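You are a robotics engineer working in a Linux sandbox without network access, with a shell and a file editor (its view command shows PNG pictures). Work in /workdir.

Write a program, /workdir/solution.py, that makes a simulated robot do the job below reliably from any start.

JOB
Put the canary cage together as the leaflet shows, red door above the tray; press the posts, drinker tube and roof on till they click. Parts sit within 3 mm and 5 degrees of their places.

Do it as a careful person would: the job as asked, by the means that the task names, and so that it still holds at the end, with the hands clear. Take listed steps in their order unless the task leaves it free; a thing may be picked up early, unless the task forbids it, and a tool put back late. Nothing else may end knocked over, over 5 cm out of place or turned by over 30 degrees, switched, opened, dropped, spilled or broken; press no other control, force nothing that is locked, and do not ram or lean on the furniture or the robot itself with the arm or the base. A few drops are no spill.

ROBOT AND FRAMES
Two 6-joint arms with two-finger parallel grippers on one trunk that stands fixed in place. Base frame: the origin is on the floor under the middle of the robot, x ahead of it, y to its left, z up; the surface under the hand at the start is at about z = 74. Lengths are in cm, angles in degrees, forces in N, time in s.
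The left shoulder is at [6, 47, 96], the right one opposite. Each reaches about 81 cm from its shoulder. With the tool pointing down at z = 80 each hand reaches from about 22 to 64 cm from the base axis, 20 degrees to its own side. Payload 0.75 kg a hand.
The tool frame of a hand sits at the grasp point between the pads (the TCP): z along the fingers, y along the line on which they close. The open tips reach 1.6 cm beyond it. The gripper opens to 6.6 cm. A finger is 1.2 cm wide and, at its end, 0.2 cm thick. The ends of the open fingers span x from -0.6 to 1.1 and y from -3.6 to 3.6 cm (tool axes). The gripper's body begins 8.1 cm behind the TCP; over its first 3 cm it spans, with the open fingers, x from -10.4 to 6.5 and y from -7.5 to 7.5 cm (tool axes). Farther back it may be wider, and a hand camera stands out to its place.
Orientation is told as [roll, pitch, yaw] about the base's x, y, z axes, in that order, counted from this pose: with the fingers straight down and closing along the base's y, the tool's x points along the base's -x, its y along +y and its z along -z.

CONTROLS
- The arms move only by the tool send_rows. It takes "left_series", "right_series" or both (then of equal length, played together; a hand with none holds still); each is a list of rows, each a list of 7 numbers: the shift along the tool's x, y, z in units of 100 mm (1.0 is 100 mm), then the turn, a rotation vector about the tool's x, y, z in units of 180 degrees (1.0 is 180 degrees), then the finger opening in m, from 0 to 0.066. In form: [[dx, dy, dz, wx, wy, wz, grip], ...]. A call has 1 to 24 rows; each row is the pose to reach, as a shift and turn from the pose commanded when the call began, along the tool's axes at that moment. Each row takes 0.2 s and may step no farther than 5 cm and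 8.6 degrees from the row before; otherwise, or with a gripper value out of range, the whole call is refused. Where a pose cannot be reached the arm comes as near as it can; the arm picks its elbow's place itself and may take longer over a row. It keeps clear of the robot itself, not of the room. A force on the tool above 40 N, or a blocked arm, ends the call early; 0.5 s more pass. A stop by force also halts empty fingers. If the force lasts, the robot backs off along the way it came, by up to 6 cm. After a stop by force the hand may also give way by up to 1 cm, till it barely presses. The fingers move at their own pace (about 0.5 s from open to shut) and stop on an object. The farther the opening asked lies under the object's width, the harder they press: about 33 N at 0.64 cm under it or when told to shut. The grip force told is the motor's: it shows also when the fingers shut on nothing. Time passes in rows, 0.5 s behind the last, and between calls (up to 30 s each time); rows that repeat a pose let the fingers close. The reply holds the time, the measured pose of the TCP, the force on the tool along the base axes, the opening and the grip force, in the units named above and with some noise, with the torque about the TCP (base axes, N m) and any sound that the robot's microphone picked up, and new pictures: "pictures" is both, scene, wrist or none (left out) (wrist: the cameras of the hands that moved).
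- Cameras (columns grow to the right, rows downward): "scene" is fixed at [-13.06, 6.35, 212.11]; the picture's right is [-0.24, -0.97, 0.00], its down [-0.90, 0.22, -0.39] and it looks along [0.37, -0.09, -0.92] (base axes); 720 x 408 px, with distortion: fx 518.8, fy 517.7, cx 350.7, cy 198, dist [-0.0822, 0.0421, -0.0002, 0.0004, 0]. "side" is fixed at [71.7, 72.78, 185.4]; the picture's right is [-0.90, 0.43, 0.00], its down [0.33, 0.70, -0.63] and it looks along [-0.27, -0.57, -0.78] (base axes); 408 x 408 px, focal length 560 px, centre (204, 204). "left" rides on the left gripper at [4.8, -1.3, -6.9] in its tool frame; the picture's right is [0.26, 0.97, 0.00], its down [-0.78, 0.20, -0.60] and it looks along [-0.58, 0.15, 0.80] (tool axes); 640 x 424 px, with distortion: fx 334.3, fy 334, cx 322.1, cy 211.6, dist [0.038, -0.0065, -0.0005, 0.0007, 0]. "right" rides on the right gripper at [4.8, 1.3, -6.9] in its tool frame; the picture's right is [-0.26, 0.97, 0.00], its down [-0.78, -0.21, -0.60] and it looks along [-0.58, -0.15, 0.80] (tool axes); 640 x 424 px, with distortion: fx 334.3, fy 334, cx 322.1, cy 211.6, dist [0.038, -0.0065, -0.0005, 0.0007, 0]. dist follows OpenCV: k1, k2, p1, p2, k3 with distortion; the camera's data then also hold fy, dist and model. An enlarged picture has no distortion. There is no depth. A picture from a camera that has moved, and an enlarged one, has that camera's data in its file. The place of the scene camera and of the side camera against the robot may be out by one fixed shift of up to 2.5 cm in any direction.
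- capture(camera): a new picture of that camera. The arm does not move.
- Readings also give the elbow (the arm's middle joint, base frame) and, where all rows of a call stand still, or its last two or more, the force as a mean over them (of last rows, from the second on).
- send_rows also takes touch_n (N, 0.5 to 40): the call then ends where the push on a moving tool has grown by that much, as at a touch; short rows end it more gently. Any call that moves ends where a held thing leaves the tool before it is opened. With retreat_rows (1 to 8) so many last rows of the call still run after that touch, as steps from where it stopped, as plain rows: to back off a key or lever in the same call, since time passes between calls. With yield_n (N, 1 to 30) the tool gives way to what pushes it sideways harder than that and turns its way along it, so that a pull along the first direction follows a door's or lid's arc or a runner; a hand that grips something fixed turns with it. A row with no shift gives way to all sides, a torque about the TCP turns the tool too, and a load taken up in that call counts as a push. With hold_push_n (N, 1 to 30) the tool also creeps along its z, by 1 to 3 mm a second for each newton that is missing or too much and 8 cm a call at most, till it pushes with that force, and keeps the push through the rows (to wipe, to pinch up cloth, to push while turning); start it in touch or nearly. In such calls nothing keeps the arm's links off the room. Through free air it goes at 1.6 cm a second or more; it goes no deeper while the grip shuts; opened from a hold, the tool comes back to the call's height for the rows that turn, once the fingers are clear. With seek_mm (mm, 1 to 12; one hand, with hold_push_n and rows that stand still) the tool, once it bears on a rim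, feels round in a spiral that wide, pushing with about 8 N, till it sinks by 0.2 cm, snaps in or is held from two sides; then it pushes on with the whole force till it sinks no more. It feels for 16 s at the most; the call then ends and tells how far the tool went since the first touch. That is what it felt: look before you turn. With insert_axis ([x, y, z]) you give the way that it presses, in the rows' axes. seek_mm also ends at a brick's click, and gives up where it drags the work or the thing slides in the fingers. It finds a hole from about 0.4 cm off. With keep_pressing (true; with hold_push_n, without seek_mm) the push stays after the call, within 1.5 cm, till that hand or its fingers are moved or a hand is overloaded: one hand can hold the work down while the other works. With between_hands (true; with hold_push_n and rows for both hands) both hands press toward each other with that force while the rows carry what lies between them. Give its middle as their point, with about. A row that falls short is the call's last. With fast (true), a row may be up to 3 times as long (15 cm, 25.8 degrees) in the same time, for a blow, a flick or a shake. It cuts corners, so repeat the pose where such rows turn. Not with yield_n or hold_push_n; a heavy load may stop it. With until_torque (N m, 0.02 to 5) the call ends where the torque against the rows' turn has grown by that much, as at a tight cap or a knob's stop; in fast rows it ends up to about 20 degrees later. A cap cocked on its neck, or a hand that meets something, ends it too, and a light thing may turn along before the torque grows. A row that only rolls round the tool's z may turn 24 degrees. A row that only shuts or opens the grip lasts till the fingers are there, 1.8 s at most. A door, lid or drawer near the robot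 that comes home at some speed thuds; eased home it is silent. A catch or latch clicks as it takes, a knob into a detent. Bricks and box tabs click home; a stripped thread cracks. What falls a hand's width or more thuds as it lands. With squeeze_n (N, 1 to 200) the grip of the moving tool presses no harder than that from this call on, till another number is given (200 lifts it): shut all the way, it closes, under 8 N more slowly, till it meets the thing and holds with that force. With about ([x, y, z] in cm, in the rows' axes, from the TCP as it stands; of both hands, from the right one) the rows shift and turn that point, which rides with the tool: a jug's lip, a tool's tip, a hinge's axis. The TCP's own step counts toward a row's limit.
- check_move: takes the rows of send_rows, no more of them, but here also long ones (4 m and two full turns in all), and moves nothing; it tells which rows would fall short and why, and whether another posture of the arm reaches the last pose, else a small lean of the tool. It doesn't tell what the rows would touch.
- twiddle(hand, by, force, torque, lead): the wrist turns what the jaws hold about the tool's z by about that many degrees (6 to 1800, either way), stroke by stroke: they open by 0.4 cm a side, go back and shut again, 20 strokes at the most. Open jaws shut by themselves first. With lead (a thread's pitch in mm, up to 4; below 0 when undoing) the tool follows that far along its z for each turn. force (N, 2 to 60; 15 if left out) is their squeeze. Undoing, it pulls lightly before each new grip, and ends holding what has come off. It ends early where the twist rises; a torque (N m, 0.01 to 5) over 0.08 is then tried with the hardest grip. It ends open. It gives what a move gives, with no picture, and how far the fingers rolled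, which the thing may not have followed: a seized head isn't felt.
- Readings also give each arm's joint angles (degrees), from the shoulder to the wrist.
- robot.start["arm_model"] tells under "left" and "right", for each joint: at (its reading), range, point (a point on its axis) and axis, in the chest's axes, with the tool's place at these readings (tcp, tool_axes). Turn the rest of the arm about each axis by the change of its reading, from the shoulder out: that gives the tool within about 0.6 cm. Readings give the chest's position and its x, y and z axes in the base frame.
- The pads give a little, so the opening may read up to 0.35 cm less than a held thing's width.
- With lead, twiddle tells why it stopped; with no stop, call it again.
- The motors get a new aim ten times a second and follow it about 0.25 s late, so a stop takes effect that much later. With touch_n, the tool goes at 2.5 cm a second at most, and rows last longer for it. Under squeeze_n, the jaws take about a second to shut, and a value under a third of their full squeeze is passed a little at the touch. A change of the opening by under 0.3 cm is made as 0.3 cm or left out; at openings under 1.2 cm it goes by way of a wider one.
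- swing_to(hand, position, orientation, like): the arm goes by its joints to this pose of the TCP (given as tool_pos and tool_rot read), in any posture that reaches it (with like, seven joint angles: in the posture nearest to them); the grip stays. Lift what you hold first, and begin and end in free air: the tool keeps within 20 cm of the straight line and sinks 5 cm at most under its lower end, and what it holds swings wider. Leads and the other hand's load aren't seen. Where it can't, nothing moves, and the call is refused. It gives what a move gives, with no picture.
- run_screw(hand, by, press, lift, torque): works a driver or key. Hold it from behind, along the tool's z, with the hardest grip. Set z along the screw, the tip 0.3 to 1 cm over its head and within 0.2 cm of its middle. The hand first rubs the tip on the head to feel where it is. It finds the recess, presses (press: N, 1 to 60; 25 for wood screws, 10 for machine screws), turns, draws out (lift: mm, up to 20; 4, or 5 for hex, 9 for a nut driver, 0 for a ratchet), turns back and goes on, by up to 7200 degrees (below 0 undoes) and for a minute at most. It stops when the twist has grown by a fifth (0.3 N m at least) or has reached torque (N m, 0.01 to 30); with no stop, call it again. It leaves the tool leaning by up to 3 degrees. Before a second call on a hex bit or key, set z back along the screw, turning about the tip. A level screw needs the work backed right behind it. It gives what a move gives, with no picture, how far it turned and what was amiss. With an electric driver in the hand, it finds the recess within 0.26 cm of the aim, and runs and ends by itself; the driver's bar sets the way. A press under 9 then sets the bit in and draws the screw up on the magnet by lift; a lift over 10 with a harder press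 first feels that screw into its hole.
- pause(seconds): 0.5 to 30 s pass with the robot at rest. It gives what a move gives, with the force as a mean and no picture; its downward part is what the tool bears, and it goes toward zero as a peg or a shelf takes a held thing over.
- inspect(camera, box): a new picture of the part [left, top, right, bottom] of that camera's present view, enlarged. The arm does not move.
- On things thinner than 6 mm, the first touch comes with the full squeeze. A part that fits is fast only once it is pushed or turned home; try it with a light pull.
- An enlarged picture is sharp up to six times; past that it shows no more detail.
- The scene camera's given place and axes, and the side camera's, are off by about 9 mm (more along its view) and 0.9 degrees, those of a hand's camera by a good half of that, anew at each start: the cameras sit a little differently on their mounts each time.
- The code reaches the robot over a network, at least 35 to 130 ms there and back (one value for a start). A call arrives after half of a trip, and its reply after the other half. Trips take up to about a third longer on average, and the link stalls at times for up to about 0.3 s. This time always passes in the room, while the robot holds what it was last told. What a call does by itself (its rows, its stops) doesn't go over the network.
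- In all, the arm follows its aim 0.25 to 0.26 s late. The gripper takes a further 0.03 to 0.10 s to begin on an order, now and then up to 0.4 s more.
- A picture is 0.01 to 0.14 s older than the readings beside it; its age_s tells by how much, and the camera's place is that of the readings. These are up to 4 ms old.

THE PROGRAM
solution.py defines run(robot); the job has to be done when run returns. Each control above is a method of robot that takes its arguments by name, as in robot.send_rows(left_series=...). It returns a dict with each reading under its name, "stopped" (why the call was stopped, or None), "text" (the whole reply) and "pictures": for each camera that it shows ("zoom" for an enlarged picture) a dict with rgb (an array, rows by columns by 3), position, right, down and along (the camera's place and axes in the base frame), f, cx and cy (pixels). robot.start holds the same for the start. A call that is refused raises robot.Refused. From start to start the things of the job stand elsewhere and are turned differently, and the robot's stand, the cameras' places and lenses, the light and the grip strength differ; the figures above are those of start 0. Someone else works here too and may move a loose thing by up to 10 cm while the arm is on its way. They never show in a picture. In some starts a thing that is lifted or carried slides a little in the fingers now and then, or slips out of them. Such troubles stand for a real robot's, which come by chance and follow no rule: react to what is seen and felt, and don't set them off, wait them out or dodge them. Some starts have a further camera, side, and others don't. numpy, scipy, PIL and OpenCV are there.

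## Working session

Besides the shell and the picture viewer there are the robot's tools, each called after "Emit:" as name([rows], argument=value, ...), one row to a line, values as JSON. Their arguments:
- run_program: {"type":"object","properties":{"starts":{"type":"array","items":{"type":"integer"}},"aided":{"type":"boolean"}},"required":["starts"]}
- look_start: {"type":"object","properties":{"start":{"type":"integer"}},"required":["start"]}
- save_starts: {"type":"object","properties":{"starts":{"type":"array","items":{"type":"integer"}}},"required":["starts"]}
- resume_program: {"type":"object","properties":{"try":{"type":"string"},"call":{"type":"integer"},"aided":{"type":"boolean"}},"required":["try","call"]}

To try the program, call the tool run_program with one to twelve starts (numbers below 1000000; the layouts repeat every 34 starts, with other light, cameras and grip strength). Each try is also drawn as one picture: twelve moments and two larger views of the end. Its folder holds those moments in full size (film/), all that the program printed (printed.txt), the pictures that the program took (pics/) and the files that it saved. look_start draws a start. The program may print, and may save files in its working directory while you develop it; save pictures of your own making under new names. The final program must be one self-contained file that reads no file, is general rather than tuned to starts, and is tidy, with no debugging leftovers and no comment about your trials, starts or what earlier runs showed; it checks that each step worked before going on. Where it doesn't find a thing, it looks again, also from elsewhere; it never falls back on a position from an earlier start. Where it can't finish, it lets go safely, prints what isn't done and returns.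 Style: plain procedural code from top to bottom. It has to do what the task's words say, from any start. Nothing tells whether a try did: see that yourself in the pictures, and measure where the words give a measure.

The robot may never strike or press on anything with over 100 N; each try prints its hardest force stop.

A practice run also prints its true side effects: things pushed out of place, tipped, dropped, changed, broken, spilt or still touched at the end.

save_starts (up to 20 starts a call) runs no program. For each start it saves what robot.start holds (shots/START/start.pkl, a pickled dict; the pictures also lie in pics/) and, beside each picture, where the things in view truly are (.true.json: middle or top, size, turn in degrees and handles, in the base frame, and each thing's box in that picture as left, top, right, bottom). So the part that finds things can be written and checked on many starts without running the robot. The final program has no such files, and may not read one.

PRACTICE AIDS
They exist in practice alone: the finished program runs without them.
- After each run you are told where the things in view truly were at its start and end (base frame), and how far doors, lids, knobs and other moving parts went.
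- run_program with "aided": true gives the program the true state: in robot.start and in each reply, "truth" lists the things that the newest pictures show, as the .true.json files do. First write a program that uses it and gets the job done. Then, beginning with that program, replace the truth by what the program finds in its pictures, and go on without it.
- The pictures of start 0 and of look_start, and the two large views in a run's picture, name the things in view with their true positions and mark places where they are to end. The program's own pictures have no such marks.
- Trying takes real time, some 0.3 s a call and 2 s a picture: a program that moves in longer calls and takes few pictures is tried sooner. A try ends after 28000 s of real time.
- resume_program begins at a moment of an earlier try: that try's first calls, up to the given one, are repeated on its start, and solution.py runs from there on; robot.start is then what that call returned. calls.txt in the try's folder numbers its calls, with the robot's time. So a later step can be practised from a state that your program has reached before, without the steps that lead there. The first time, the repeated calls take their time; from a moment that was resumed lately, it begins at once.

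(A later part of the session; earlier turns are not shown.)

```bash
cd /workdir/dev; cat src/b_shapes.py
```

```text
# ---------------------------------------------------------------- the parts, each upright in its own frame
# The cage's frame is the base's: at the middle of its underside, x along it, the tray slot towards -y.

def base_shape():
    ends = [box((8.42, 11.4), (-7.4, 7.4), (0.3, 2.6), GREEN), box((9, 9.48), (-7.4, 7.4), (2.6, 4.6), GREEN),
            box((10.52, 11.4), (-7.4, 7.4), (2.6, 4.6), GREEN)]
    ends += [box((9.48, 10.52), ys, (2.6, 4.6), GREEN) for ys in ((-7.4, -6.52), (-5.48, 5.48), (6.52, 7.4))]
    return make_shape([box((-11.4, 11.4), (-7.4, 7.4), (0.03, 0.3), GREEN), box((-9, 9), (5.2, 7.4), (0.3, 4.6), GREEN),
                       box((-9, 9), (-7.4, -5.2), (2.1, 4.6), GREEN), *mirrored(ends)])


def grille_shape():
    rim = mirrored([box((8.3, 8.9), (-5.1, 5.1), (0, 0.4), WHITE)]) + mirrored([box((-8.9, 8.9), (4.6, 5.1), (0, 0.4), WHITE)], 1)
    return make_shape([box((-0.6, 0.6), (-5.1, 5.1), (0, 0.4), WHITE), box((-0.28, 0.28), (-1.58, 1.58), (0.4, 2.2), WHITE), *rim],
                      unseen=[box((-8.3, 8.3), (-4.6, 4.6), (0.1, 0.3), WHITE)])


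def tray_shape():
    nose = solid([(x, 6.8, z) for x in (-8.3, 8.3) for z in (0, 1.5)] + [(x, 7.4, z) for x in (-8.05, 8.05) for z in (0.15, 1.35)], WHITE)
    return make_shape([box((-8.3, 8.3), (-5, 6.8), (0, 0.2), WHITE), box((-9, 9), (-5.4, -5), (0, 2), WHITE), nose,
                       box((-1.2, 1.2), (-7.4, -5.4), (0.3, 1.7), WHITE), box((-8.3, 8.3), (-5, -4.8), (0, 1.5), WHITE),
                       *mirrored([box((8, 8.3), (-5, 6.8), (0, 1.5), WHITE)])])


def post_solids():
    """The post's frame lies at the top of its peg."""
    rib = taper([(z, (gap, 0.9), (gap, 0.9)) for z, gap in ((0, 0.25), (13.6, 0.25), (14.1, 0.4))], GREEN)
    return [box((-0.4, 0.4), (-0.4, 0.4), (0, 14.1), GREEN), rod([(14.1, 0.35), (15.05, 0.35), (15.2, 0.2)], GREEN, sides=12),
            *mirrored(mirrored([rib]), 1)]


def post_shape():
    peg = taper([(z, (-half, half), (-half, half)) for z, half in ((0, 0.5), (-1.45, 0.5), (-1.7, 0.33))], GREEN)
    return make_shape([*post_solids(), peg], 0.2)


def panel_frame(half):
    wedge = taper([(0, (0.25 - half, half - 0.25), (-0.06, 0.06)), (0.4, (-half, half), (-0.2, 0.2)), (1, (-half, half), (-0.2, 0.2))], WHITE)
    return [wedge, box((-half, half), (-0.2, 0.2), (12.7, 13.9), WHITE), *mirrored([box((half - 0.8, half), (-0.2, 0.2), (1, 12.7), WHITE)])]


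def window(left, right, sill, top):
    return [box(xs, (-0.2, 0.2), zs, WHITE) for xs, zs in (
        ((left - 0.3, right + 0.3), (sill - 0.8, sill)), ((left - 0.3, right + 0.3), (top, top + 0.3)),
        ((left - 0.3, left), (sill, top)), ((right, right + 0.3), (sill, top)))]


def wires(half, left=0.0, right=0.0, sill=5.0, top=5.0):
    spans = [((-half, left), (1, 12.7)), ((right, half), (1, 12.7)), ((-half, half), (1, sill)), ((-half, half), (top, 12.7))]
    return [box(xs, (-0.08, 0.08), zs, WIRE) for xs, zs in spans]


def cradles():
    cheek = taper([(z, (inner, 0.95), (-0.1, 1.2)) for z, inner in ((6.4, 0.65), (7.5, 0.65), (7.9, 0.87))], GREEN)
    return mirrored(moved([box((-0.95, 0.95), (-0.1, 1.2), (6, 6.4), GREEN), *mirrored([cheek])], shift(4.5)))


def clip_panel_shape():
    clip = [box((-2, 2), (-0.2, 1.7), (4.4, 4.7), YELLOW), box((-2, 2), (-0.2, 0.2), (4.7, 7), YELLOW),
            box((-2, 2), (1.4, 1.7), (4.7, 7), YELLOW), *mirrored([box((1.7, 2), (0.2, 1.4), (4.7, 7), YELLOW)])]
    return make_shape([*panel_frame(9.5), *cradles(), *clip], unseen=wires(8.7))


def door_panel_shape():
    door = [box((-0.7, 0.7), (-0.4, 0), (8.9, 9.9), RED), box((-2.75, 2.75), (-0.25, -0.1), (9.7, 9.85), RED),
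            *mirrored([box((2.6, 2.75), (-0.25, -0.1), (1.2, 9.7), RED)])]
    return make_shape([*panel_frame(9.5), *cradles(), *door, *window(6.18, 8.18, 4.5, 8.2)], unseen=wires(8.7, 6.18, 8.18, 4.5, 8.2))


def end_panel_shape():
    return make_shape([*panel_frame(5.5), *window(-1.9, 1.9, 5, 9.2)], unseen=wires(4.7, -1.9, 1.9, 5, 9.2))


def perch_solid():
    return rod([(-5.65, 0.5), (-5.55, 0.6), (5.55, 0.6), (5.65, 0.5)], WOOD, turn("x", 90))


def cuttlebone_shape():
    rings = [(0, 0.82, 0.26), (0.4, 1.18, 0.36), (1.1, 1.45, 0.45), (2.2, 1.58, 0.5)]
    angles = np.arange(12) * np.pi / 6
    return make_shape([solid([(wide * np.cos(a), thick * np.sin(a), s * (3.5 - z))
                              for z, wide, thick in rings for a in angles for s in (-1, 1)], WHITE)], 0.15)


def foot_shape():
    hook = taper([(z, (-0.7, 0.7), (inner, 2.4)) for z, inner in ((2.4, 2.1), (1.9, 2.1), (1.6, 2.25))], BLUE)
    trough = [box((-0.7, 0.7), (1.6, 3.8), (2.4, 2.65), BLUE), box((-0.7, 0.7), (1.6, 1.84), (2.4, 3.4), BLUE),
              box((-0.7, 0.7), (3.56, 3.8), (2.4, 3.4), BLUE), *mirrored([box((0.46, 0.7), (1.6, 3.8), (2.4, 3.4), BLUE)])]
    return make_shape([rod([(0, 1.5), (3.4, 1.5)], BLUE, sides=24), rod([(3.4, 1.05), (4.05, 1.05), (4.2, 0.9)], BLUE, sides=20),
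                       box((-0.8, 0.8), (1, 1.6), (0, 3.4), BLUE), hook, *trough], 0.12)


def feeder_shape():
    hook = taper([(z, (-1.6, 1.6), (inner, 2)) for z, inner in ((3.7, 1.7), (3.2, 1.7), (2.9, 1.85))], YELLOW)
    return make_shape([box((-2.2, 2.2), (-2, 1.2), (0, 0.3), YELLOW), box((-2.2, 2.2), (-2, -1.75), (0, 4), YELLOW),
                       box((-2.2, 2.2), (0.95, 1.2), (0, 4), YELLOW), *mirrored([box((1.95, 2.2), (-2, 1.2), (0, 4), YELLOW)]),
                       box((-1.6, 1.6), (1.2, 2), (3.7, 4), YELLOW), hook], 0.15)


def roof_shape():
    rim = mirrored([box((9.2, 11.2), (-7.2, 7.2), (0, 0.6), GREEN)]) + mirrored([box((-11.2, 11.2), (5.4, 7.2), (0, 0.6), GREEN)], 1)
    dome = taper([(z, (-9.3, 9.3), (-half, half)) for z, half in ((0.6, 5.6), (2, 4.9), (3.2, 3.3), (3.9, 0.8))], WHITE)
    return make_shape([*rim, box((-3.12, 3.12), (-0.63, 0.63), (5.62, 6.86), GREEN),
                       *mirrored([box((2.42, 2.98), (-0.35, 0.35), (3.9, 5.62), GREEN)])], unseen=[dome])


def perch_rack_solids():
    bar = [box((-3, 3), (3.6, 4.4), (0.6, 1.2), WOOD), box((-1.15, 1.15), (3.6, 4.4), (1.2, 1.8), WOOD),
           *mirrored([box((2.45, 3), (3.6, 4.4), (1.2, 1.8), WOOD)])]
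    holder = [box((-1.4, 1.4), ys, (0.6, 2.8), WOOD) for ys in ((-12.2, -11.7), (-8.3, -7.8))]
    return [box((-3, 3), (-12.5, 7), (0, 0.6), WOOD), *mirrored(bar, 1), *holder,
            *mirrored([box((0.6, 1.4), (-12.2, -7.8), (0.6, 2.8), WOOD)])]


def panel_rack_shape():
    blocks = [box((-13.05, 13.05), ys, (0.6, 2.5), WOOD) for ys in ((0.26, 4.6), (5.1, 7.25))]
    return make_shape([box((-13.05, 13.05), (-7.25, 7.25), (0, 0.6), WOOD), *mirrored(blocks, 1)], 0.4)


def post_rack_shape():
    return make_shape([box((-2.2, 2.2), (-10, 10), (0, 2.3), WOOD)], 0.4)


def tube_shape():
    return make_shape([rod([(0, 1.39), (5.65, 1.39), (6.12, 1.1)], PALE, sides=24)], 0.15)


SHAPES = {"base": base_shape(), "grille": grille_shape(), "tray": tray_shape(), "post": post_shape(),
          "clip panel": clip_panel_shape(), "door panel": door_panel_shape(), "end panel": end_panel_shape(),
          "perch": make_shape([perch_solid()], 0.15), "cuttlebone": cuttlebone_shape(), "foot": foot_shape(),
          "feeder": feeder_shape(), "tube": tube_shape(), "roof": roof_shape(), "post rack": post_rack_shape(),
          "panel rack": panel_rack_shape(), "perch rack": make_shape(perch_rack_solids())}

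RACKED = {
    "post rack": {f"post {k + 1}": shift(0, 5 * k - 7.5, 2.3) for k in range(4)},
    "panel rack": {"end panel 1": shift(-7.2, -4.85, 0.6) @ turn("x", 2), "end panel 2": shift(7.2, -4.85, 0.6) @ turn("x", 2),
                   "door panel": shift(0, 0, 0.6) @ turn("x", -1.8),
                   "clip panel": shift(0, 4.85, 0.6) @ turn("z", 180) @ turn("x", -3)},
    "perch rack": {"perch 1": shift(-1.8, 0, 1.8), "perch 2": shift(1.8, 0, 1.8)}}


def kind_of(name):
    return name.rstrip(" 1234")
```

```bash
cd /workdir/dev; cat src/c_vision.py
```

```text
# ---------------------------------------------------------------- pictures

def ramp(value, low, high):
    return np.clip((value - low) / (high - low), 0, 1)


def told_pose(shot):
    axes = np.array([shot["right"], shot["down"], shot["along"]]).T
    return frame(Rotation.from_matrix(axes).as_matrix(), shot["position"])


def lens_of(shot):
    return {"f": np.array([shot["f"], shot.get("fy", shot["f"])]), "c": np.array([shot["cx"], shot["cy"]]) - 0.5,
            "dist": np.array(shot.get("dist", np.zeros(5)), float), "size": np.array(shot["rgb"].shape[1::-1])}


def prepare(shot):
    """A picture with its lens, and a map for each colour of the parts."""
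    rgb = cv2.GaussianBlur(shot["rgb"].astype("f4"), (0, 0), 0.7)
    logs = np.log(rgb + 6)
    red, blue, light = logs[..., 0] - logs[..., 1], logs[..., 2] - logs[..., 1], rgb.max(2)
    tints = np.zeros((9,) + light.shape, "f4")
    tints[GREEN] = ramp(red, -0.12, -0.4) * ramp(blue, 0.1, -0.05)
    tints[WHITE] = ramp(blue, -0.45, -0.25) * ramp(np.abs(red), 0.3, 0.18) * ramp(light, 45, 80)
    tints[YELLOW] = np.maximum(ramp(blue + 2.2 * red, -0.15, -0.45) * ramp(red, 0.36, 0.26), ramp(blue + 3.3 * red, -0.1, -0.4))
    tints[YELLOW] *= ramp(red, -0.15, 0)
    tints[BLUE] = ramp(blue - red, 0.25, 0.6) * ramp(blue, 0, 0.15)
    tints[PALE] = np.maximum(ramp(blue - red, 0, 0.2) * ramp(blue, -0.12, 0) * ramp(light, 45, 80), 0.55 * tints[WHITE])
    tints[WOOD] = ramp(red, 0.06, 0.14) * ramp(blue, -0.2, -0.35) * ramp(light, 45, 80)
    tints[BLACK] = ramp(light, 75, 45) * ramp(rgb.max(2) - rgb.min(2), 28, 16)
    tints[RED] = ramp(red, 0.6, 0.85)
    paler = 0.15 * logs[..., 1] - red
    sums = [cv2.GaussianBlur(part[::4, ::4], (0, 0), 10) for part in (tints[WOOD] * paler, tints[WOOD])]
    tints[PINE] = tints[WOOD] * ramp(paler - cv2.resize(sums[0] / (sums[1] + 1e-6), light.shape[::-1]), 0.02, 0.06)
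    return {"rgb": rgb, "tints": tints, **lens_of(shot)}


def project(pic, points):
    """Pixels of points that are given in the camera's axes."""
    depth = np.maximum(points[..., 2], 1e-3)
    x, y = np.clip(points[..., 0] / depth, -1.6, 1.6), np.clip(points[..., 1] / depth, -1.6, 1.6)
    k1, k2, p1, p2, _ = pic["dist"]
    r = x * x + y * y
    grow = 1 + k1 * r + k2 * r * r
    bent = x * grow + 2 * p1 * x * y + p2 * (r + 2 * x * x), y * grow + p1 * (r + 2 * y * y) + 2 * p2 * x * y
    return np.stack(bent, -1) * pic["f"] + pic["c"]


def sample(image, pixels):
    pixels = pixels.astype("f4")
    return cv2.remap(image, pixels[..., 0], pixels[..., 1], cv2.INTER_LINEAR, borderMode=cv2.BORDER_REPLICATE)


def first_hit(bodies, rays):
    """Nearest meeting of a camera's rays with bodies, each a shape and its pose in the camera's axes."""
    reach, colour = np.full(len(rays), np.inf), np.full(len(rays), -1)
    for shape, pose in bodies:
        local = rays @ pose[:3, :3]
        origin = -pose[:3, 3] @ pose[:3, :3]
        with np.errstate(divide="ignore", invalid="ignore"):
            ends = (np.array([shape["corners"].min(0), shape["corners"].max(0)])[:, None] - origin) / local
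        near = np.nonzero(np.maximum(ends.min(0).max(1), 0) <= ends.max(0).min(1))[0]
        if len(near):
            r, c = cast(shape, origin, local[near])
            closer = r < reach[near]
            reach[near[closer]], colour[near[closer]] = r[closer], c[closer]
    return reach, colour


def edge_marks(pic, shape, pose, others=(), most=450):
    """The shape's edge points that the camera sees, with the colour expected on either side of each."""
    point = apply(pose, shape["point"])
    facing_a = np.sum(shape["na"] @ pose[:3, :3].T * point, 1) < 0
    facing_b = np.sum(shape["nb"] @ pose[:3, :3].T * point, 1) < 0
    sharp = np.sum(shape["na"] * shape["nb"], 1) < 0.8
    pixel = project(pic, point)
    shown = (facing_a != facing_b) | (sharp & (facing_a | shape["hollow"]))
    shown &= (point[:, 2] > 1) & (pixel > 4).all(1) & (pixel < pic["size"] - 5).all(1)
    index = np.nonzero(shown)[0]
    run = project(pic, point[index] + 0.01 * shape["along"][index] @ pose[:3, :3].T) - pixel[index]
    length = norm(run, axis=1) * 100 * shape["length"][index] + 1e-9
    spacing = max(2.5, length.sum() / (2 * most))
    take = np.diff(np.floor(np.r_[0, np.cumsum(length)] / spacing)) > 0
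    index, run = index[take], run[take]
    normal = np.c_[-run[:, 1], run[:, 0]] / (norm(run, axis=1)[:, None] + 1e-12)
    point, count = point[index], len(index)
    aside = np.c_[normal * 2 / pic["f"], np.zeros(count)] * point[:, 2:]
    rays = np.vstack([point, point - aside, point + aside])
    reach, colour = first_hit([(shape, pose), *others], rays)
    reach, colour = reach.reshape(3, count), colour.reshape(3, count)
    own = shape["colour"][index]
    slack = 1 - 0.03 / point[:, 2]
    clear = (reach[0] > slack) & (reach[1:] > 1 - np.where(colour[1:] == own, 1.3, 0.6) / point[:, 2]).all(0) & (colour[1:] == own).any(0)
    clear &= ~((colour[1:] == BLACK).any(0) & (own != BLACK))
    return {"index": index[clear], "point": shape["point"][index[clear]], "normal": normal[clear],
            "own": own[clear], "same": (colour[1:] == own).T[clear], "spacing": spacing}


def slopes(pic, pose, marks):
    """Pixels of the marks, and how far each moves across its edge for a small motion of the shape."""
    point = apply(pose, marks["point"])
    x, y, z = point.T
    nx, ny = (marks["normal"] * pic["f"]).T
    push = np.c_[nx / z, ny / z, -(nx * x + ny * y) / z ** 2] @ pose[:3, :3]
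    return project(pic, point), np.c_[push, np.cross(marks["point"], push)]


def tint_at(pic, own, pixels):
    value = np.zeros(pixels.shape[:2], "f4")
    for colour in np.unique(own):
        value[own == colour] = sample(pic["tints"][colour], pixels[own == colour])
    return value


def edge_finds(pic, marks, pixel, span):
    """Along each mark's normal: where edges lie (pixels from the mark) and how well each suits it."""
    steps = np.arange(-span - 3, span + 4.0)
    line = pixel[:, None] + steps[:, None] * marks["normal"][:, None]
    tangent = (marks["normal"][:, ::-1] * [1, -1])[:, None]
    rgb = sum(sample(pic["rgb"], line + k * tangent) for k in (-1.5, 0, 1.5)) / 3
    tint = tint_at(pic, marks["own"], line)
    change = norm(rgb[:, 2:] - rgb[:, :-2], axis=2)
    before, here, after = change[:, 1:-3], change[:, 2:-2], change[:, 3:-1]
    contrast = here / (norm(rgb[:, 3:-3], axis=2) + 40)
    suit = contrast ** 2 / (contrast ** 2 + 0.045 ** 2) * ((here >= before) & (here > after))
    for side, seen in enumerate(((tint[:, :-6] + tint[:, 1:-5]) / 2, (tint[:, 6:] + tint[:, 5:-1]) / 2)):
        suit *= np.where(marks["same"][:, side:side + 1], np.minimum(0.02 + 1.4 * seen, 1), 1 - 0.8 * seen * (marks["own"] != WOOD)[:, None])
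    nudge = 0.5 * (before - after) / np.minimum(before - 2 * here + after, -1e-6)
    return steps[3:-3] + np.clip(nudge, -0.5, 0.5), suit


def mark_weights(pic, pose, marks):
    """One over the variance of each mark's place in the picture. Neighbours err alike, so only so many count."""
    scale = pic["f"][0] / apply(pose, marks["point"])[:, 2]
    return min(0.25, 24 / len(scale)) / (0.5 ** 2 + (0.025 * scale) ** 2)


def refine(pic, shape, pose, prior, cov, others, spans=(7, 4, 3)):
    """Fits a shape's pose, in the camera's axes, to the edges in a picture.

    Gives the pose, the information that the picture holds on it, the share of its edges that were found, and their
    length in the picture."""
    weight = inv(cov)
    for span in spans:
        marks = edge_marks(pic, shape, pose, others)
        if len(marks["own"]) < 12:
            return pose, np.zeros((6, 6)), 0.0, 0.0
        pixel, slope = slopes(pic, pose, marks)
        where, suit = edge_finds(pic, marks, pixel, span)
        trust = mark_weights(pic, pose, marks)
        near = np.sqrt(1 + (0.03 * pic["f"][0] / apply(pose, marks["point"])[:, 2:]) ** 2)
        off, move = untwist(inv(prior) @ pose), np.zeros(6)
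        for width in np.geomspace(span / 2, max(0.7, span / 5), 8):
            miss = where - (slope @ move)[:, None]
            vote = suit * np.exp(-0.5 * (miss / np.maximum(width, 0.7 * near)) ** 2)
            vote /= vote.sum(1, keepdims=True) + 0.15
            info = (slope.T * trust * vote.sum(1)) @ slope
            move += np.linalg.solve(info + weight, slope.T @ (trust * (vote * miss).sum(1)) - weight @ (off + move))
        pose = pose @ twist(move)
    return pose, info, (suit * np.exp(-0.5 * (miss / near) ** 2)).max(1).mean(), marks["spacing"] * len(suit)


def blurred_tint(pic, colour, level):
    """A colour's map, blurred over 2 ** (level / 2) pixels."""
    maps = pic.setdefault("blurred", {})
    if (colour, level) not in maps:
        maps[colour, level] = cv2.GaussianBlur(pic["tints"][PINE if colour == WOOD else colour], (0, 0), 2 ** (level / 2))
    return maps[colour, level]


def scatter_search(pic, shape, pose, cov, others, count=2):
    """Draws poses from a covariance and narrows them down to those whose outline lies on its colour's rim.

    Gives a few such poses, each with a score."""
    marks = edge_marks(pic, shape, pose, others, most=140)
    rim = marks["same"][:, 0] != marks["same"][:, 1]
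    if rim.sum() < 8:
        return []
    root = np.linalg.cholesky(cov)
    point, own = marks["point"][rim], marks["own"][rim]
    inward = (marks["normal"][rim] * np.where(marks["same"][rim, :1], -1, 1))[:, None]
    pixel = project(pic, apply(pose, point))
    flow = np.stack([project(pic, apply(pose @ twist(0.01 * step), point)) - pixel for step in root.T], 1) * 100
    reach = np.sqrt(np.mean(np.sum(flow ** 2, (1, 2))))
    draws, size = np.vstack([np.zeros(6), 1.4 * state.random.normal(size=(700, 6))]), 1.0
    while True:
        level = int(np.clip(2 * np.log2(0.22 * size * reach + 1e-9), 0, 7))
        spots, depth, score = pixel[:, None] + draws @ flow, 1.2 * 2 ** (level / 2) * inward, 0
        for colour in np.unique(own):
            tint, mine = blurred_tint(pic, colour, level), own == colour
            score += (sample(tint, (spots + depth)[mine]) - sample(tint, (spots - depth)[mine])).sum(0) / len(own)
        order = np.argsort(-score * np.exp(-0.008 * np.sum(draws ** 2, 1)))
        best = []
        for k in order[:150]:
            if all(norm((draws[k] - draws[j]) @ flow, axis=1).mean() > max(2.5, 0.15 * size * reach) for j in best):
                best.append(k)
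            if len(best) == 8:
                break
        if size * reach < 3:
            return [(score[k], pose @ twist(root @ draws[k])) for k in best[:count]]
        size *= 0.55
        draws = np.vstack([draws[best], np.repeat(draws[best], 45, 0) + size * state.random.normal(size=(45 * len(best), 6))])
```

```bash
cd /workdir/dev; cat src/d_arm.py src/e_belief.py
```

```text
# ---------------------------------------------------------------- the arms

SHOULDER = {"left": np.array([6, 47, 96.0]), "right": np.array([6, -47, 96.0])}
DECK, DECK_EDGE = 83.2, 17.6
DECK_SHAPE = join([box((-20, DECK_EDGE), (-62, 62), (DECK - 2.5, DECK), BLACK)])
LOWEST = np.array([-170, -98, 24, -168, 12, -168])
HIGHEST = np.array([170, 66, 172, 168, 120, 168])
LIMB = join([box((-3, 3), (-3, 3), (0, 33), BLACK)])
LIMB["cloud"] = surface_points(LIMB["solids"], 2.0)
FINGER = [(1.6, 0.6, 0.22), (-2.5, 1.8, 1.5), (-5, 2.95, 2.15), (-5.8, 2.95, 2.15), (-7.7, 2.3, 2.15)]
BODY = [box((-2.4, 2.7), (-7.5, 7.5), (-10.3, -7.7), BLACK), box((2.7, 6.6), (-2.5, 2.5), (-9.7, -7.1), BLACK),
        box((-11.8, -2.4), (-2.3, 2.3), (-14.3, -9.4), BLACK), box((-3.3, 3.3), (-3.3, 3.3), (-23, -10.3), BLACK)]
BERTH = np.array([0, 0, 0.1, 0.1, 0.3, 0.3, 0.3, 0.3])


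@lru_cache(maxsize=None)
def hand_shape(width):
    """The hand in its tool's axes: two finger tips, two finger roots, and the body."""
    fingers = [taper([(z, (0.14 - half, 0.14 + half), (s * width / 2, s * (width / 2 + thick))) for z, half, thick in levels], BLACK)
               for levels in (FINGER[:2], FINGER[1:]) for s in (-1, 1)]
    shape = join(fingers + BODY)
    shape["cloud"] = surface_points(shape["solids"], 2.0)
    shape["fine"] = np.vstack([shape["cloud"], surface_points(fingers[:2], 0.7)])
    return shape


def link_poses(hand, q):
    """Poses of the six links; each joint turns about the z or y axis of its link."""
    waist = shift(*SHOULDER[hand]) @ turn("z", q[0])
    upper = waist @ turn("y", q[1])
    elbow = upper @ shift(6, 0, 30) @ turn("y", q[2])
    fore = elbow @ shift(z=30) @ turn("z", q[3])
    wrist = fore @ turn("y", q[4])
    return np.array([waist, upper, elbow, fore, wrist, wrist @ turn("z", q[5]) @ shift(z=20)])


def tool_at(hand, q):
    return link_poses(hand, q)[5]


def joint_twists(links):
    """The motion (a twist at the base frame's origin) that each joint gives per degree."""
    axes = links[np.arange(6), :3, [2, 1, 1, 2, 1, 2]]
    return np.vstack([np.cross(links[:, :3, 3], axes).T, axes.T]) * np.radians(1)


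def solve_joints(hand, pose):
    """Joint angles for one or many poses of the tool, with the elbow up and the wrist bent down; NaN out of reach."""
    x, y, z = np.moveaxis(pose[..., :3, 3] - 20 * pose[..., :3, 2] - SHOULDER[hand], -1, 0)
    upper, kink, reach = np.hypot(30, 6), np.arctan2(6, 30), np.sqrt(x * x + y * y + z * z)
    reach = np.where((reach > 5) & (reach < upper + 30), reach, np.nan)
    lean = np.arctan2(np.hypot(x, y), z) - np.arccos((upper ** 2 + reach ** 2 - 900) / (2 * upper * reach))
    bend, waist = np.arccos((reach ** 2 - upper ** 2 - 900) / (60 * upper)), np.arctan2(y, x)
    c, s, cw, sw = (f(angle)[..., None] for angle in (lean + bend, waist) for f in (np.cos, np.sin))
    ahead = cw * pose[..., 0, :3] + sw * pose[..., 1, :3]
    across, side, along = c * ahead - s * pose[..., 2, :3], cw * pose[..., 1, :3] - sw * pose[..., 0, :3], s * ahead + c * pose[..., 2, :3]
    return np.degrees(np.stack([waist, lean - kink, bend + kink, np.arctan2(side[..., 2], across[..., 2]),
                                np.arccos(np.clip(along[..., 2], -1, 1)), np.arctan2(along[..., 1], -along[..., 0])], -1))


def strain(hand, q):
    """How awkward true joint angles are for work: 0 at ease, infinite where the arm can't stand so."""
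    read = q - arms[hand]["offset"]
    slack = np.minimum(read - LOWEST, HIGHEST - read)
    cost = np.sum(np.maximum(1 - slack / [10, 10, 22, 20, 18, 20], 0) ** 2 * [1, 2, 4, 2, 3, 2], -1)
    return np.where((slack > 0).all(-1), cost, np.inf)


def joints_for(hand, pose):
    """True joint angles for a true pose of the tool, if the arm can work there."""
    q = solve_joints(hand, pose)
    return q if strain(hand, q) < np.inf else None


def joints_now(hand):
    arm = arms[hand]
    return arm["read"] + arm["offset"] + arm["flex"]


def arm_bodies(hand, q=None, width=None):
    """The arm's shapes with their poses: hand, forearm, upper arm."""
    links = link_poses(hand, joints_now(hand) if q is None else q)
    width = round(arms[hand]["width"] if width is None else width, 1)
    return [(hand_shape(max(width, 0.0)), links[5]), (LIMB, links[2]), (LIMB, links[1] @ turn("y", 11))]


# ---------------------------------------------------------------- what is known, and how well
# One Kalman filter holds the arms' joint errors, the cameras' mounts and every thing's pose. A pose is kept against
# the thing's parent: the room (None), the hand that holds it, or the part that it sits on.

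FLEX = np.array([0.2, 0.18, 0.2, 0.35, 0.35, 0.35])


def new_slot(cov):
    size = len(state.cov)
    state.cov = np.pad(state.cov, (0, 6))
    state.cov[size:, size:] = cov
    return slice(size, size + 6)


def add_thing(name, shape, parent, pose, cov):
    things[name] = {"shape": shape, "votes": 0, "slot": things[name]["slot"] if name in things else new_slot(cov)}
    put_thing(name, parent, pose, cov)


def put_thing(name, parent, pose, cov):
    """Starts anew with a thing, at this pose against its parent."""
    things[name].update(parent=parent, pose=pose)
    slot = things[name]["slot"]
    state.cov[slot], state.cov[:, slot] = 0, 0
    state.cov[slot, slot] = cov


def loosen(name, cm, degrees, axes=np.eye(4)):
    slot = things[name]["slot"]
    state.cov[slot, slot] += spread(cm, degrees, axes)


def pose_of(name):
    if name is None:
        return np.eye(4)
    if name in HANDS:
        return tool_at(name, joints_now(name))
    return pose_of(things[name]["parent"]) @ things[name]["pose"]


def family_of(name):
    """A thing, and all that sits on it."""
    return [name] + [kin for other, thing in things.items() if thing["parent"] == name for kin in family_of(other)]


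def slope_of(name):
    """How a hand or thing moves (as a twist at the base frame's origin) with the filter's unknowns."""
    if name is None:
        return np.zeros((6, len(state.cov)))
    if name in HANDS:
        slope = slope_of(None)
        twists = joint_twists(link_poses(name, joints_now(name)))
        slope[:, arms[name]["offset slot"]] = slope[:, arms[name]["flex slot"]] = twists
        return slope
    slope = slope_of(things[name]["parent"])
    slope[:, things[name]["slot"]] = adjoint(pose_of(name))
    return slope


def gain_of(slope, info, cov):
    """The filter's gain for a sight of slope @ unknowns that holds this information."""
    across = cov @ slope.T
    return across @ np.linalg.solve(np.eye(6) + info @ slope @ across, info)


def learn(slope, change, info):
    """Takes in that slope @ unknowns is best changed by change, after a sight with this information."""
    across = state.cov @ slope.T
    step = across @ np.linalg.solve(slope @ across + 1e-10 * np.eye(6), change)
    state.cov -= gain_of(slope, info, state.cov) @ across.T
    state.cov = (state.cov + state.cov.T) / 2
    for arm in arms.values():
        arm["offset"] += step[arm["offset slot"]]
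        arm["flex"] += step[arm["flex slot"]]
    for thing in things.values():
        thing["pose"] = thing["pose"] @ twist(step[thing["slot"]])


def read_tool(reply, hand):
    rot = Rotation.from_euler("xyz", reply[hand + "_tool_rot"], degrees=True).as_matrix()
    return frame(rot, reply[hand + "_tool_pos"]) @ DOWN


def note(reply):
    """Takes in a reply's readings. The passing part of a joint's error is forgotten as the arm moves."""
    for hand, arm in arms.items():
        if hand + "_tool_pos" not in reply:
            continue
        told = np.delete(reply[hand + "_joint angles"], 2) * np.where([1, 0, 0, 1, 0, 1], -1 if hand == "left" else 1, 1)
        read = solve_joints(hand, read_tool(reply, hand))
        if not np.abs(read - told).max() < 3:
            read = told
        keep = np.exp(-(np.abs(read - arm.get("read", read)).max() / 40) ** 1.4)
        slot = arm["flex slot"]
        state.cov[slot] *= keep
        state.cov[:, slot] *= keep
        state.cov[slot, slot] += np.diag(FLEX ** 2) * (1 - keep ** 2)
        arm.update(read=read, flex=arm["flex"] * keep, width=reply[hand + "_gripper_width"],
                   force=np.array(reply[hand + "_ft_force"], float))
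    state.heard += " ".join(line for line in reply.get("text", "").split("\n") if line.startswith("heard"))
    return reply


def begin(robot):
    arms.clear()
    things.clear()
    state.robot, state.cov, state.heard, state.lens = robot, np.zeros((0, 0)), "", {}
    state.random, state.clutter, state.seated = np.random.default_rng(1), np.zeros((0, 3)), {}
    SHAPES["base"] = base_shape()
    for hand in HANDS:
        arms[hand] = {"offset": np.zeros(6), "flex": np.zeros(6), "trim": np.zeros(6), "stick": np.zeros(6),
                      "offset slot": new_slot(np.diag([1.5, 0.8, 0.8, 2.5, 2.5, 2.5]) ** 2),
                      "flex slot": new_slot(np.diag(FLEX ** 2)), "aim": None, "grip": 6.6, "holds": None, "needs": []}
    note(robot.start)
    for camera in ("scene", *HANDS):
        shot = robot.start["pictures"][camera]
        state.lens[camera] = lens_of(shot)
        if camera == "scene":
            add_thing("scene camera", None, None, told_pose(shot), spread(1.2, 1.0))
        else:
            add_thing(camera + " camera", None, camera, inv(pose_of(camera)) @ told_pose(shot), spread(0.7, 0.6))
```

```bash
cd /workdir/dev; cat src/f_motion.py
```

```text
# ---------------------------------------------------------------- moving an arm

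SAG = np.array([0, 0.026, 0.022, 0.055, 0.03, 0])
STICK = np.array([0.28, 0.1, 0.35, 0.15, 0.15, 0.22])
GAINS = np.array([43, 265, 227, 78, 37, 10.4])


def lags(hand, read):
    """How far past their angles the joints are aimed to bear the arm's weight, and their dead bands (degrees)."""
    links = link_poses(hand, read)
    twists = np.degrees(joint_twists(links))
    lever = -(twists[:3] - skew(apply(links[5], (0, 0, -10))) @ twists[3:])[2]
    band = STICK + arms[hand]["stick"] + np.abs(lever) * [0, 0.012, 0, 0, 0, 0]
    return arms[hand]["trim"] - SAG * lever, np.maximum(band, 0.05)


def give_for(hand, force, point):
    """How far past their angles the joints are aimed (degrees) so that the hand pushes with a force (N) at a point."""
    twists = np.degrees(joint_twists(link_poses(hand, joints_now(hand))))
    return np.degrees(force @ (twists[:3] - skew(point) @ twists[3:]) / 100 / GAINS)


def has_lost(hand):
    """Whether the fingers have closed further than the part that they held lets them."""
    arm = arms[hand]
    return arm["holds"] is not None and arm["width"] < max(arm["span"] - 0.6, 0.35 * arm["span"])


def send(hand, poses, **options):
    """Sends the tool's aim through these poses. False if the arm was stopped or fell short."""
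    arm, poses, done = arms[hand], list(poses), True
    while poses:
        back, rows, last = inv(arm["aim"]), [], np.zeros(6)
        while poses and len(rows) < 24:
            row = untwist(back @ poses[0])
            over = max(norm(row[:3] - last[:3]) / 4.9, np.degrees(norm(row[3:] - last[3:])) / 8.4)
            if rows and (norm(row[3:]) > 2.6 or over > 1 and norm(row[3:]) > 1):
                break
            if over > 1:
                poses.insert(0, blend(arm["aim"], poses[0], 0.5))
                continue
            arm["aim"], last = poses.pop(0), row
            rows.append([*(row[:3] / 10).tolist(), *(row[3:] / np.pi).tolist(), arm["grip"] / 100])
        reply = note(state.robot.send_rows(**{hand + "_series": rows}, **options))
        if reply["stopped"] or "out of reach" in reply["text"]:
            log(hand, "stopped:", reply["text"].split("\n")[-2:])
            arm.update(aim=tool_at(hand, arm["read"]), adrift=True)
            if arm["holds"]:
                note(state.robot.pause(seconds=1))
            done, poses = False, []
        for side in filter(has_lost, HANDS):
            raise Trouble(f"the {kind_of(arms[side]['holds'])} has slipped out of the fingers")
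    return done


def take_aim(hand):
    """In free air, gives the arm an aim that is known, at about the place where it stands."""
    arm = arms[hand]
    aim = tool_at(hand, arm["read"] + lags(hand, arm["read"])[0])
    angles = Rotation.from_matrix((aim @ DOWN)[:3, :3]).as_euler("xyz", degrees=True)
    try:
        note(state.robot.swing_to(hand=hand, position=aim[:3, 3].tolist(), orientation=angles.tolist()))
        arm.update(aim=aim, adrift=False)
    except state.robot.Refused:
        arm.update(aim=tool_at(hand, arm["read"]) if arm["aim"] is None else arm["aim"], adrift=True)


def follow(hand, path, free=True, press=None, hold=0, **options):
    """Takes the joints through true angles, one set for each row, aiming past their sag and friction.

    Moves in free air teach the sag and the friction. With press, the aim also gives way for that force (N)."""
    arm = arms[hand]
    reads = [arm["read"]] + [q - arm["offset"] - arm["flex"] for q in path]
    way, aims = np.zeros(6), []
    for k in range(1, len(reads)):
        way = np.clip((reads[min(k + 1, len(path))] - reads[max(k - 2, 0)]) / 0.06, -1, 1)
        sag, band = lags(hand, reads[k])
        aims.append(reads[k] + sag + way * band + (0 if press is None else press * k / len(path)))
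    done = send(hand, [tool_at(hand, q) for q in aims + aims[-1:] * hold], **options)
    if done and free:
        sag, band = lags(hand, arm["read"])
        rest = aims[-1] - arm["read"] - sag
        slid = (arm["read"] - reads[0]) * way > 0.1
        miss = np.clip(rest - np.where(slid, way * band, np.clip(rest, -band, band)), -0.8, 0.8)
        arm["trim"] = np.clip(arm["trim"] + 0.45 * miss, -1.2, 1.2)
        arm["stick"] = np.clip(arm["stick"] + 0.1 * miss * way * slid, -0.15, 0.4)
    return done


def line_to(hand, goal, pace=1.5, start=None):
    """True joint angles along a straight line of the tool, pace cm apart. None if a part is out of reach."""
    start = pose_of(hand) if start is None else start
    length, angle = gap(start, goal)
    count = int(max(length / pace, angle / (2.5 * pace))) + 1
    path = solve_joints(hand, np.array([blend(start, goal, k / count) for k in range(count + 1)]))
    return list(path[1:]) if np.abs(np.diff(path, axis=0)).max() < 25 else None


def slide(hand, goal, pace=1.5, **options):
    path = line_to(hand, goal, pace)
    if path is None:
        raise Trouble(f"the {hand} arm can't follow the line")
    return follow(hand, path, **options)


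def settle(hand, goal, tolerance, points=((0, 0, 0),), axes=np.eye(3), tries=5):
    """Corrects the tool in free air till its points read close to where they lie at goal, along some axes."""
    for k in range(tries):
        miss = norm((apply(pose_of(hand), points) - apply(goal, points)) @ axes.T, axis=1).max()
        log("   settle", hand, "%.3f" % miss)
        if miss < tolerance * (1 + 0.15 * k):
            return
        slide(hand, goal, 1.0)


def set_grip(hand, width, rows=3, **options):
    arms[hand]["grip"] = float(np.clip(width, 0, 6.6))
    send(hand, [arms[hand]["aim"]] * rows, **options)


# ---------------------------------------------------------------- keeping clear

def holder_of(name):
    while name in things:
        name = things[name]["parent"]
    return name


def room_for(hand, without=(), alone=False):
    """Points on everything that is in an arm's way."""
    clouds = [apply(pose_of(name), thing["shape"]["cloud"]) for name, thing in things.items()
              if thing["shape"] and name not in without and (hand is None or holder_of(name) != hand)]
    clouds += [state.clutter, np.linspace((DECK_EDGE, -70, DECK), (DECK_EDGE, 70, DECK), 100)]
    if not alone:
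        clouds += [apply(pose, shape["cloud"]) for shape, pose in arm_bodies(OTHER[hand])] + arms[OTHER[hand]]["needs"]
    points = np.vstack(clouds)
    return {"points": points, "tree": cKDTree(points)}


def floor_gap(points):
    """How far points stay over the table, and over the robot's own deck."""
    over_deck = np.maximum(points[:, 0] - DECK_EDGE, points[:, 2] - DECK)
    return min(points[:, 2].min() - TABLE, over_deck.min())


def clearance(hand, q, room, width=None, load=None, fingers=True):
    """The least gap (cm, up to 4) between the arm at true angles q, or its load of points, and the room."""
    least, bodies = 4.0, arm_bodies(hand, q, width)
    for shape, pose in bodies:
        local = apply(inv(pose), room["points"])
        near = local[((local > shape["corners"].min(0) - 4) & (local < shape["corners"].max(0) + 4)).all(1)]
        first = 0 if fingers or shape is LIMB else len(shape["solids"]) - 1
        if len(near):
            least = min(least, outside(shape, near)[first:].min())
        least = min(least, floor_gap(apply(pose, shape["corners"][16 if first else 0:])))
    if load is not None:
        points = apply(bodies[0][1], load)
        least = min(least, floor_gap(points), room["tree"].query(points, distance_upper_bound=5)[0].min() - 0.4)
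    return least


def load_of(hand):
    """Points, in the tool's axes, on all that a hand carries."""
    clouds = [apply(inv(pose_of(hand)) @ pose_of(name), thing["shape"]["cloud"]) for name, thing in things.items()
              if thing["shape"] and holder_of(name) == hand]
    return np.vstack(clouds) if clouds else None


def sweep(hand, a, b):
    """How far (cm) the hand's farthest parts travel between two sets of joint angles, and how far it turns."""
    poses = [tool_at(hand, a + (b - a) * part) for part in np.linspace(0, 1, 7)]
    steps = np.array([gap(p, q) for p, q in zip(poses, poses[1:])]).max(0) * 6
    return steps[0], steps[1]


def leg_is_clear(hand, a, b, room, load, ends, margin):
    """Whether the arm keeps a margin from a to b; near the path's two ends it may be as close as it is there."""
    length, angle = sweep(hand, a, b)
    count = int((length + 0.25 * angle) / (0.8 + 0.7 * margin)) + 2
    for k in sorted(range(count + 1), key=lambda k: abs(k - count / 2)):
        q = a + (b - a) * k / count
        need = min([margin] + [room_there + 0.04 * margin * np.abs(q - end).max() for end, room_there in ends]) - 0.25
        if clearance(hand, q, room, load=load) < need:
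            return False
    return True


def raised(q, lift):
    return np.clip(q + lift * np.array([0, -1, 0.25, 0, 0.75, 0]), LOWEST, HIGHEST)


def ways_out(hand, end, clear):
    """Short paths from a posture into freer air, the simplest first: along a line of the tool, then lifting the arm."""
    tool = tool_at(hand, end)
    outs = [out for cm in (4, 9) for out in (tool @ shift(z=-cm), shift(z=cm) @ tool)] + [shift(3, 0, 3) @ tool]
    firsts = [[end]] + [[end, q] for q in (joints_for(hand, out) for out in outs) if q is not None and clear(end, q)]
    ways = list(enumerate(firsts))
    for k, way in enumerate(firsts[:1] + firsts[1:][-2:]):
        tops = [raised(way[-1], lift) for lift in (10, 22, 40)]
        tops += [raised(way[-1] + state.random.normal(size=6) * [15, 10, 15, 20, 20, 20], 20) for _ in range(3)]
        ways += [(2 + 2 * k + 1.5 * j, way + [q]) for j, q in enumerate(tops) if clear(way[-1], q)]
    return ways


def find_path(hand, goal, room):
    start, load = joints_now(hand), load_of(hand)
    ends = [(q, clearance(hand, q, room, load=load)) for q in (start, goal)]
    for margin in (2.5, 1.4, 0.7) if ends[1][1] > 0.1 else ():
        def clear(a, b):
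            return leg_is_clear(hand, a, b, room, load, ends, margin)

        if clear(start, goal):
            return [goal]
        pairs = itertools.product(ways_out(hand, start, clear), ways_out(hand, goal, clear))
        for (_, out), (_, back) in sorted(pairs, key=lambda pair: pair[0][0] + pair[1][0])[1:200]:
            if clear(out[-1], back[-1]):
                return out[1:] + back[::-1]
    return None


def run_path(hand, path):
    if arms[hand].get("adrift", True):
        take_aim(hand)
    rows, a = [], joints_now(hand)
    for b in path:
        length, angle = sweep(hand, a, b)
        count = int(max(length / 4.4, angle / 7.6)) + 1
        speeds = np.ones(count) if count < 3 else np.r_[0.5, np.ones(count - 1), 0.5]
        rows += [a + (b - a) * part for part in np.cumsum(speeds) / speeds.sum()]
        a = b
    if not follow(hand, rows):
        raise Trouble(f"the {hand} arm was stopped on its way")


def rest_angles(hand, inward=25):
    return np.array([-inward if hand == "left" else inward, -55, 125, 0, 95, 0.0])


def park(hand, inward=25):
    goal = rest_angles(hand, inward)
    if np.abs(joints_now(hand) - goal).max() > 8:
        path = find_path(hand, goal, room_for(hand))
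        run_path(hand, path or [raised(joints_now(hand), 25), goal])


def travel(hand, goal):
    """Takes the arm to true joint angles by a clear way; the other arm makes room if it has to."""
    path = find_path(hand, goal, room_for(hand))
    if path is None and arms[OTHER[hand]]["holds"] is None:
        park(OTHER[hand])
        path = find_path(hand, goal, room_for(hand))
    if path is None:
        raise Trouble(f"no clear way for the {hand} arm")
    run_path(hand, path)


def reserve(hand, poses):
    """Keeps the other arm out of the room that an arm and its load need at these poses of the tool."""
    other, load = OTHER[hand], load_of(hand)
    needs = [apply(pose, shape["cloud"]) for q in solve_joints(hand, np.array(poses)) if not np.isnan(q).any()
             for shape, pose in arm_bodies(hand, q)] + [apply(pose, load) for pose in poses if load is not None]
    if needs and arms[other]["holds"] is None and clearance(other, joints_now(other), {"points": np.vstack(needs)}) < 2.5:
        park(other)
    arms[hand]["needs"] = needs
```

```bash
cd /workdir/dev; cat src/g_look.py
```

```text
# ---------------------------------------------------------------- looking

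ALIKE = {"base": [turn("z", 180)], "tube": [shift(z=6.12) @ turn("x", 180)]}


def bodies_from(eye, without=()):
    """Everything that can hide something, with its pose in the axes of a camera at eye."""
    bodies = [(thing["shape"], pose_of(name)) for name, thing in things.items() if thing["shape"] and name not in without]
    bodies += [(DECK_SHAPE, np.eye(4)), *arm_bodies("left"), *arm_bodies("right")]
    back = inv(eye)
    return [(shape, back @ pose) for shape, pose in bodies]


def zoom_box(camera, eye, focus, radius):
    """The part of a camera's view that shows a ball round focus, and about the lens of its enlarged picture."""
    lens, spot = state.lens[camera], apply(inv(eye), focus)
    middle = project(lens, spot)
    if spot[2] < 3 or (middle < 0).any() or (middle > lens["size"]).any():
        return None, None
    zoom = np.clip(lens["size"][1] * spot[2] / (2 * radius * lens["f"][1]), 1, 6)
    half = lens["size"] / zoom / 2
    corner = np.clip(middle, half, lens["size"] - half) - half
    return np.r_[corner, corner + 2 * half], {**lens, "f": lens["f"] * zoom, "c": (lens["c"] - corner) * zoom}


def take_picture(camera, focus=None, radius=None):
    part = None if focus is None else zoom_box(camera, pose_of(camera + " camera"), focus, radius)[0]
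    if part is None or part[2] - part[0] > 0.9 * state.lens[camera]["size"][0]:
        reply = note(state.robot.capture(camera=camera))
    else:
        reply = note(state.robot.inspect(camera=camera, box=np.round(part).astype(int).tolist()))
    return {**prepare(next(iter(reply["pictures"].values()))), "camera": camera + " camera"}


def best_fit(pic, shape, told, cov, others):
    """The best of several fits near a told pose: (pose, information, share of the edges found)."""
    _, slope = slopes(pic, told, {"point": shape["corners"], "normal": np.full((len(shape["corners"]), 2), 0.7)})
    reach = np.sqrt(np.median(np.sum(slope @ cov * slope, 1)))
    fits = [refine(pic, shape, told, told, cov, others, (int(np.clip(2.5 * reach, 6, 16)), 6, 4))]
    if reach > 2.5:
        for _, start in scatter_search(pic, shape, told, cov, others):
            if gap(start, fits[0][0])[0] > 0.03:
                fits.append(refine(pic, shape, start, told, cov, others))
    offs = [untwist(inv(told) @ fit[0]) for fit in fits]
    return fits[np.argmax([fit[2] - 0.004 * off @ inv(cov) @ off for fit, off in zip(fits, offs)])]


def bias_of(shape, pose):
    """Covariance of the error that all edges of a thing share in one picture, mostly in its distance."""
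    middle = apply(pose, middle_of(shape))
    ray = np.r_[middle @ pose[:3, :3], 0, 0, 0] * 0.02 / min(radius_of(shape), 9)
    return np.outer(ray, ray) + spread(0.015, 0.9 / radius_of(shape), shift(*middle_of(shape)))


def slack_of(name):
    """The thing whose pose is at fault when this one isn't quite where it was thought, and how it may have moved."""
    parent = things[name]["parent"]
    if parent in HANDS:
        return name, spread((0.4, 0.08, 0.4), (1.5, 9, 1.5), inv(things[name]["pose"]))
    if parent in RACKED:
        return slack_of(parent)
    if parent is not None:
        return name, spread((0.05, 0.8, 0.05), 0.2) if name == "tray" else spread(0.25, 15 / radius_of(things[name]["shape"]))
    return name, spread((0.7, 0.7, 0.02), (0.1, 0.1, 50 / radius_of(things[name]["shape"])), frame(pose_of(name)[:3, :3].T))


def sight(pic, name, least=0.45, start=None):
    """Fits a thing in a picture, from a start if one is given, and learns from that if enough of its edges were found.

    Gives whether they were, or None if too little of the thing is in view."""
    eye, pose, shape = pose_of(pic["camera"]), pose_of(name), things[name]["shape"]
    told, others = inv(eye) @ pose, bodies_from(eye, [name])
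    if start is None and len(edge_marks(pic, shape, told, others)["own"]) < 20:
        return None
    slope = adjoint(inv(pose)) @ (slope_of(name) - slope_of(pic["camera"]))
    cov, bias = slope @ state.cov @ slope.T, bias_of(shape, told)
    if start is None:
        found, info, share, _ = best_fit(pic, shape, told, cov + bias, others)
    else:
        found, info, share, _ = refine(pic, shape, inv(eye) @ start, told, cov + bias, others)
    change = untwist(inv(told) @ found)
    surprise = change @ np.linalg.solve(cov + bias, change)
    if start is None and (share < least + 0.05 or surprise > 20):
        culprit, slack = slack_of(name)
        carry = slope[:, things[culprit]["slot"]]
        wider = cov + carry @ slack @ carry.T
        again = best_fit(pic, shape, told, wider + bias, others)
        log(f"  wider {name}: share {share:.2f} -> {again[2]:.2f} d2 {surprise:.0f}")
        if again[2] > max(least + 0.07, share + (0.07 if surprise < 20 else -0.01)):
            (found, info, share, _), cov, change = again, wider, untwist(inv(told) @ again[0])
            state.cov[things[culprit]["slot"], things[culprit]["slot"]] += slack
    log(f"  sight {pic['camera']} {name}: share {share:.2f} d2 {change @ inv(cov + bias) @ change:.1f}", change * [1, 1, 1, 57, 57, 57])
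    show(pic, name, shape, found, others, share)
    if share < least:
        return False
    learn(slope, cov @ np.linalg.solve(cov + bias, change), np.linalg.solve(np.eye(6) + info @ bias, info))
    if name in ALIKE and np.ptp(things[name]["votes"]) < 1000:
        weigh_sides(pic, name, found, others)
    return True


def weigh_sides(pic, name, found, others):
    """Counts what a picture says for each way round that a thing may be, and turns it to the likeliest."""
    thing, ways = things[name], [np.eye(4), *ALIKE[name]]
    fits = [refine(pic, thing["shape"], found @ way, found @ way, spread(0.04, 0.5), others, (4,)) for way in ways]
    thing["votes"] = thing["votes"] + np.array([(share - 0.45) * length for _, _, share, length in fits])
    best = int(np.argmax(thing["votes"]))
    log("   votes", name, thing["votes"] - thing["votes"].min())
    if best:
        slot, carry = thing["slot"], adjoint(inv(ways[best]))
        state.cov[slot] = carry @ state.cov[slot]
        state.cov[:, slot] = state.cov[:, slot] @ carry.T
        thing.update(pose=thing["pose"] @ ways[best], votes=np.roll(thing["votes"], -best))


def doubt(name, against, spots, axes, cov):
    """Standard error (cm), along some axes, of where a thing lies against another, at the worst of some spots."""
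    slope = slope_of(name) - slope_of(against)
    rows = np.array([axes @ (slope[:3] - skew(point) @ slope[3:]) for point in spots])
    return np.sqrt(np.sum(rows @ cov * rows, (1, 2)).max())


def cov_after(camera, names, focus, radius, q=None):
    """The filter's covariance as it would be after a look by a camera, whose arm may stand at other angles."""
    cov, kept = state.cov.copy(), None
    if q is not None:
        arm = arms[camera]
        kept, arm["read"] = arm["read"], q - arm["offset"] - arm["flex"]
        cov[arm["flex slot"]], cov[:, arm["flex slot"]] = 0, 0
        cov[arm["flex slot"], arm["flex slot"]] = np.diag(FLEX ** 2)
    eye = pose_of(camera + " camera")
    lens = zoom_box(camera, eye, focus, radius)[1]
    for name in names if lens else ():
        pose = pose_of(name)
        marks = edge_marks(lens, things[name]["shape"], inv(eye) @ pose, bodies_from(eye, [name]), most=90)
        if len(marks["own"]) >= 20:
            flow = slopes(lens, inv(eye) @ pose, marks)[1]
            clear = np.where(marks["same"].all(1), 0.3, 0.8) * min(1.0, len(flow) / 60)
            slope = adjoint(inv(pose)) @ (slope_of(name) - slope_of(camera + " camera"))
            info = (flow.T * mark_weights(lens, inv(eye) @ pose, marks) * clear) @ flow
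            info = np.linalg.solve(np.eye(6) + info @ bias_of(things[name]["shape"], inv(eye) @ pose), info)
            cov -= gain_of(slope, info, cov) @ (slope @ cov)
    if kept is not None:
        arms[camera]["read"] = kept
    return cov


def effort(a, b):
    """About how many seconds an arm takes between two sets of joint angles."""
    return np.abs(a - b) @ [0.03, 0.025, 0.02, 0.012, 0.015, 0.012]


def viewpoints(hand, focus, radius, room, heights=(12, 28, 45, 62, 82), count=26):
    """Joint angles from which the hand's camera sees a ball round focus over its fingers, from different sides."""
    mount = things[hand + " camera"]["pose"]
    ray = mount[:3, :3] @ [0, -0.26, 0.966]
    aside = np.cross(ray, [0, 1, 0]) / norm(np.cross(ray, [0, 1, 0]))
    back = inv(frame(np.c_[aside, np.cross(ray, aside), ray], mount[:3, 3]))
    now, found = joints_now(hand), []
    for height in heights:
        for bearing in np.arange(0, 360, 22.5 if height < 70 else 90):
            line = shift(*focus) @ turn("z", bearing) @ turn("y", 90 + height)
            options = [(joints_for(hand, line @ shift(z=-max(15, 2.6 * radius) - far) @ turn("z", roll) @ back), far)
                       for far in (2, 8, 16) for roll in (0, 90, 180, 270)]
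            options = sorted([(effort(now, q) + 0.15 * far, k, q) for k, (q, far) in enumerate(options) if q is not None])
            clear = next(((cost, q) for cost, _, q in options[:6] if clearance(hand, q, room, load=load_of(hand)) > 3), None)
            found += [clear] if clear else []
    found.sort(key=lambda option: option[0])
    return [found[int(k)] for k in np.linspace(0, len(found) - 1, min(count, len(found)))]


def measure(names, against, spots, radius, tolerance, movers=(), axes=np.eye(3), most=4):
    """Looks at things round some spots till the first is known well enough against a hand or another thing.

    Each look is the one that tells most for its time; the hands named as movers may go to look. Gives, for each
    thing, what the looks found: True where it was seen, False where it should have shown and didn't."""
    focus, used, seen = np.mean(spots, 0), [], {name: [] for name in names}
    names = list(seen)
    for _ in range(most):
        now = doubt(names[0], against, spots, axes, state.cov)
        if now < tolerance:
            break
        options = [(0, camera, None) for camera in ("scene", *HANDS)]
        for hand in movers:
            options += [(1 + cost, hand, q) for cost, q in viewpoints(hand, focus, radius, room_for(hand))]
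        rated = []
        for cost, camera, q in options:
            place = (pose_of(camera + " camera") if q is None else tool_at(camera, q) @ things[camera + " camera"]["pose"])[:3, 3]
            if all(camera != before or norm(place - there) > 8 for before, there in used):
                after = doubt(names[0], against, spots, axes, cov_after(camera, names, focus, radius, q))
                gain = np.log(now / max(after, 0.8 * tolerance))
                rated.append((gain / (4 + cost), gain, len(rated), camera, q, place))
        for _, gain, _, camera, q, place in sorted(rated, reverse=True)[:4]:
            path = [] if q is None else find_path(camera, q, room_for(camera))
            if path is not None:
                break
        else:
            break
        if gain < 0.04:
            break
        if path:
            run_path(camera, path)
        used.append((camera, place))
        pic = take_picture(camera, focus, radius)
        for name in names[::-1]:
            seen[name].append(sight(pic, name))
    log("measure", names[0], "doubt %.3f" % doubt(names[0], against, spots, axes, state.cov), seen)
    return seen
```

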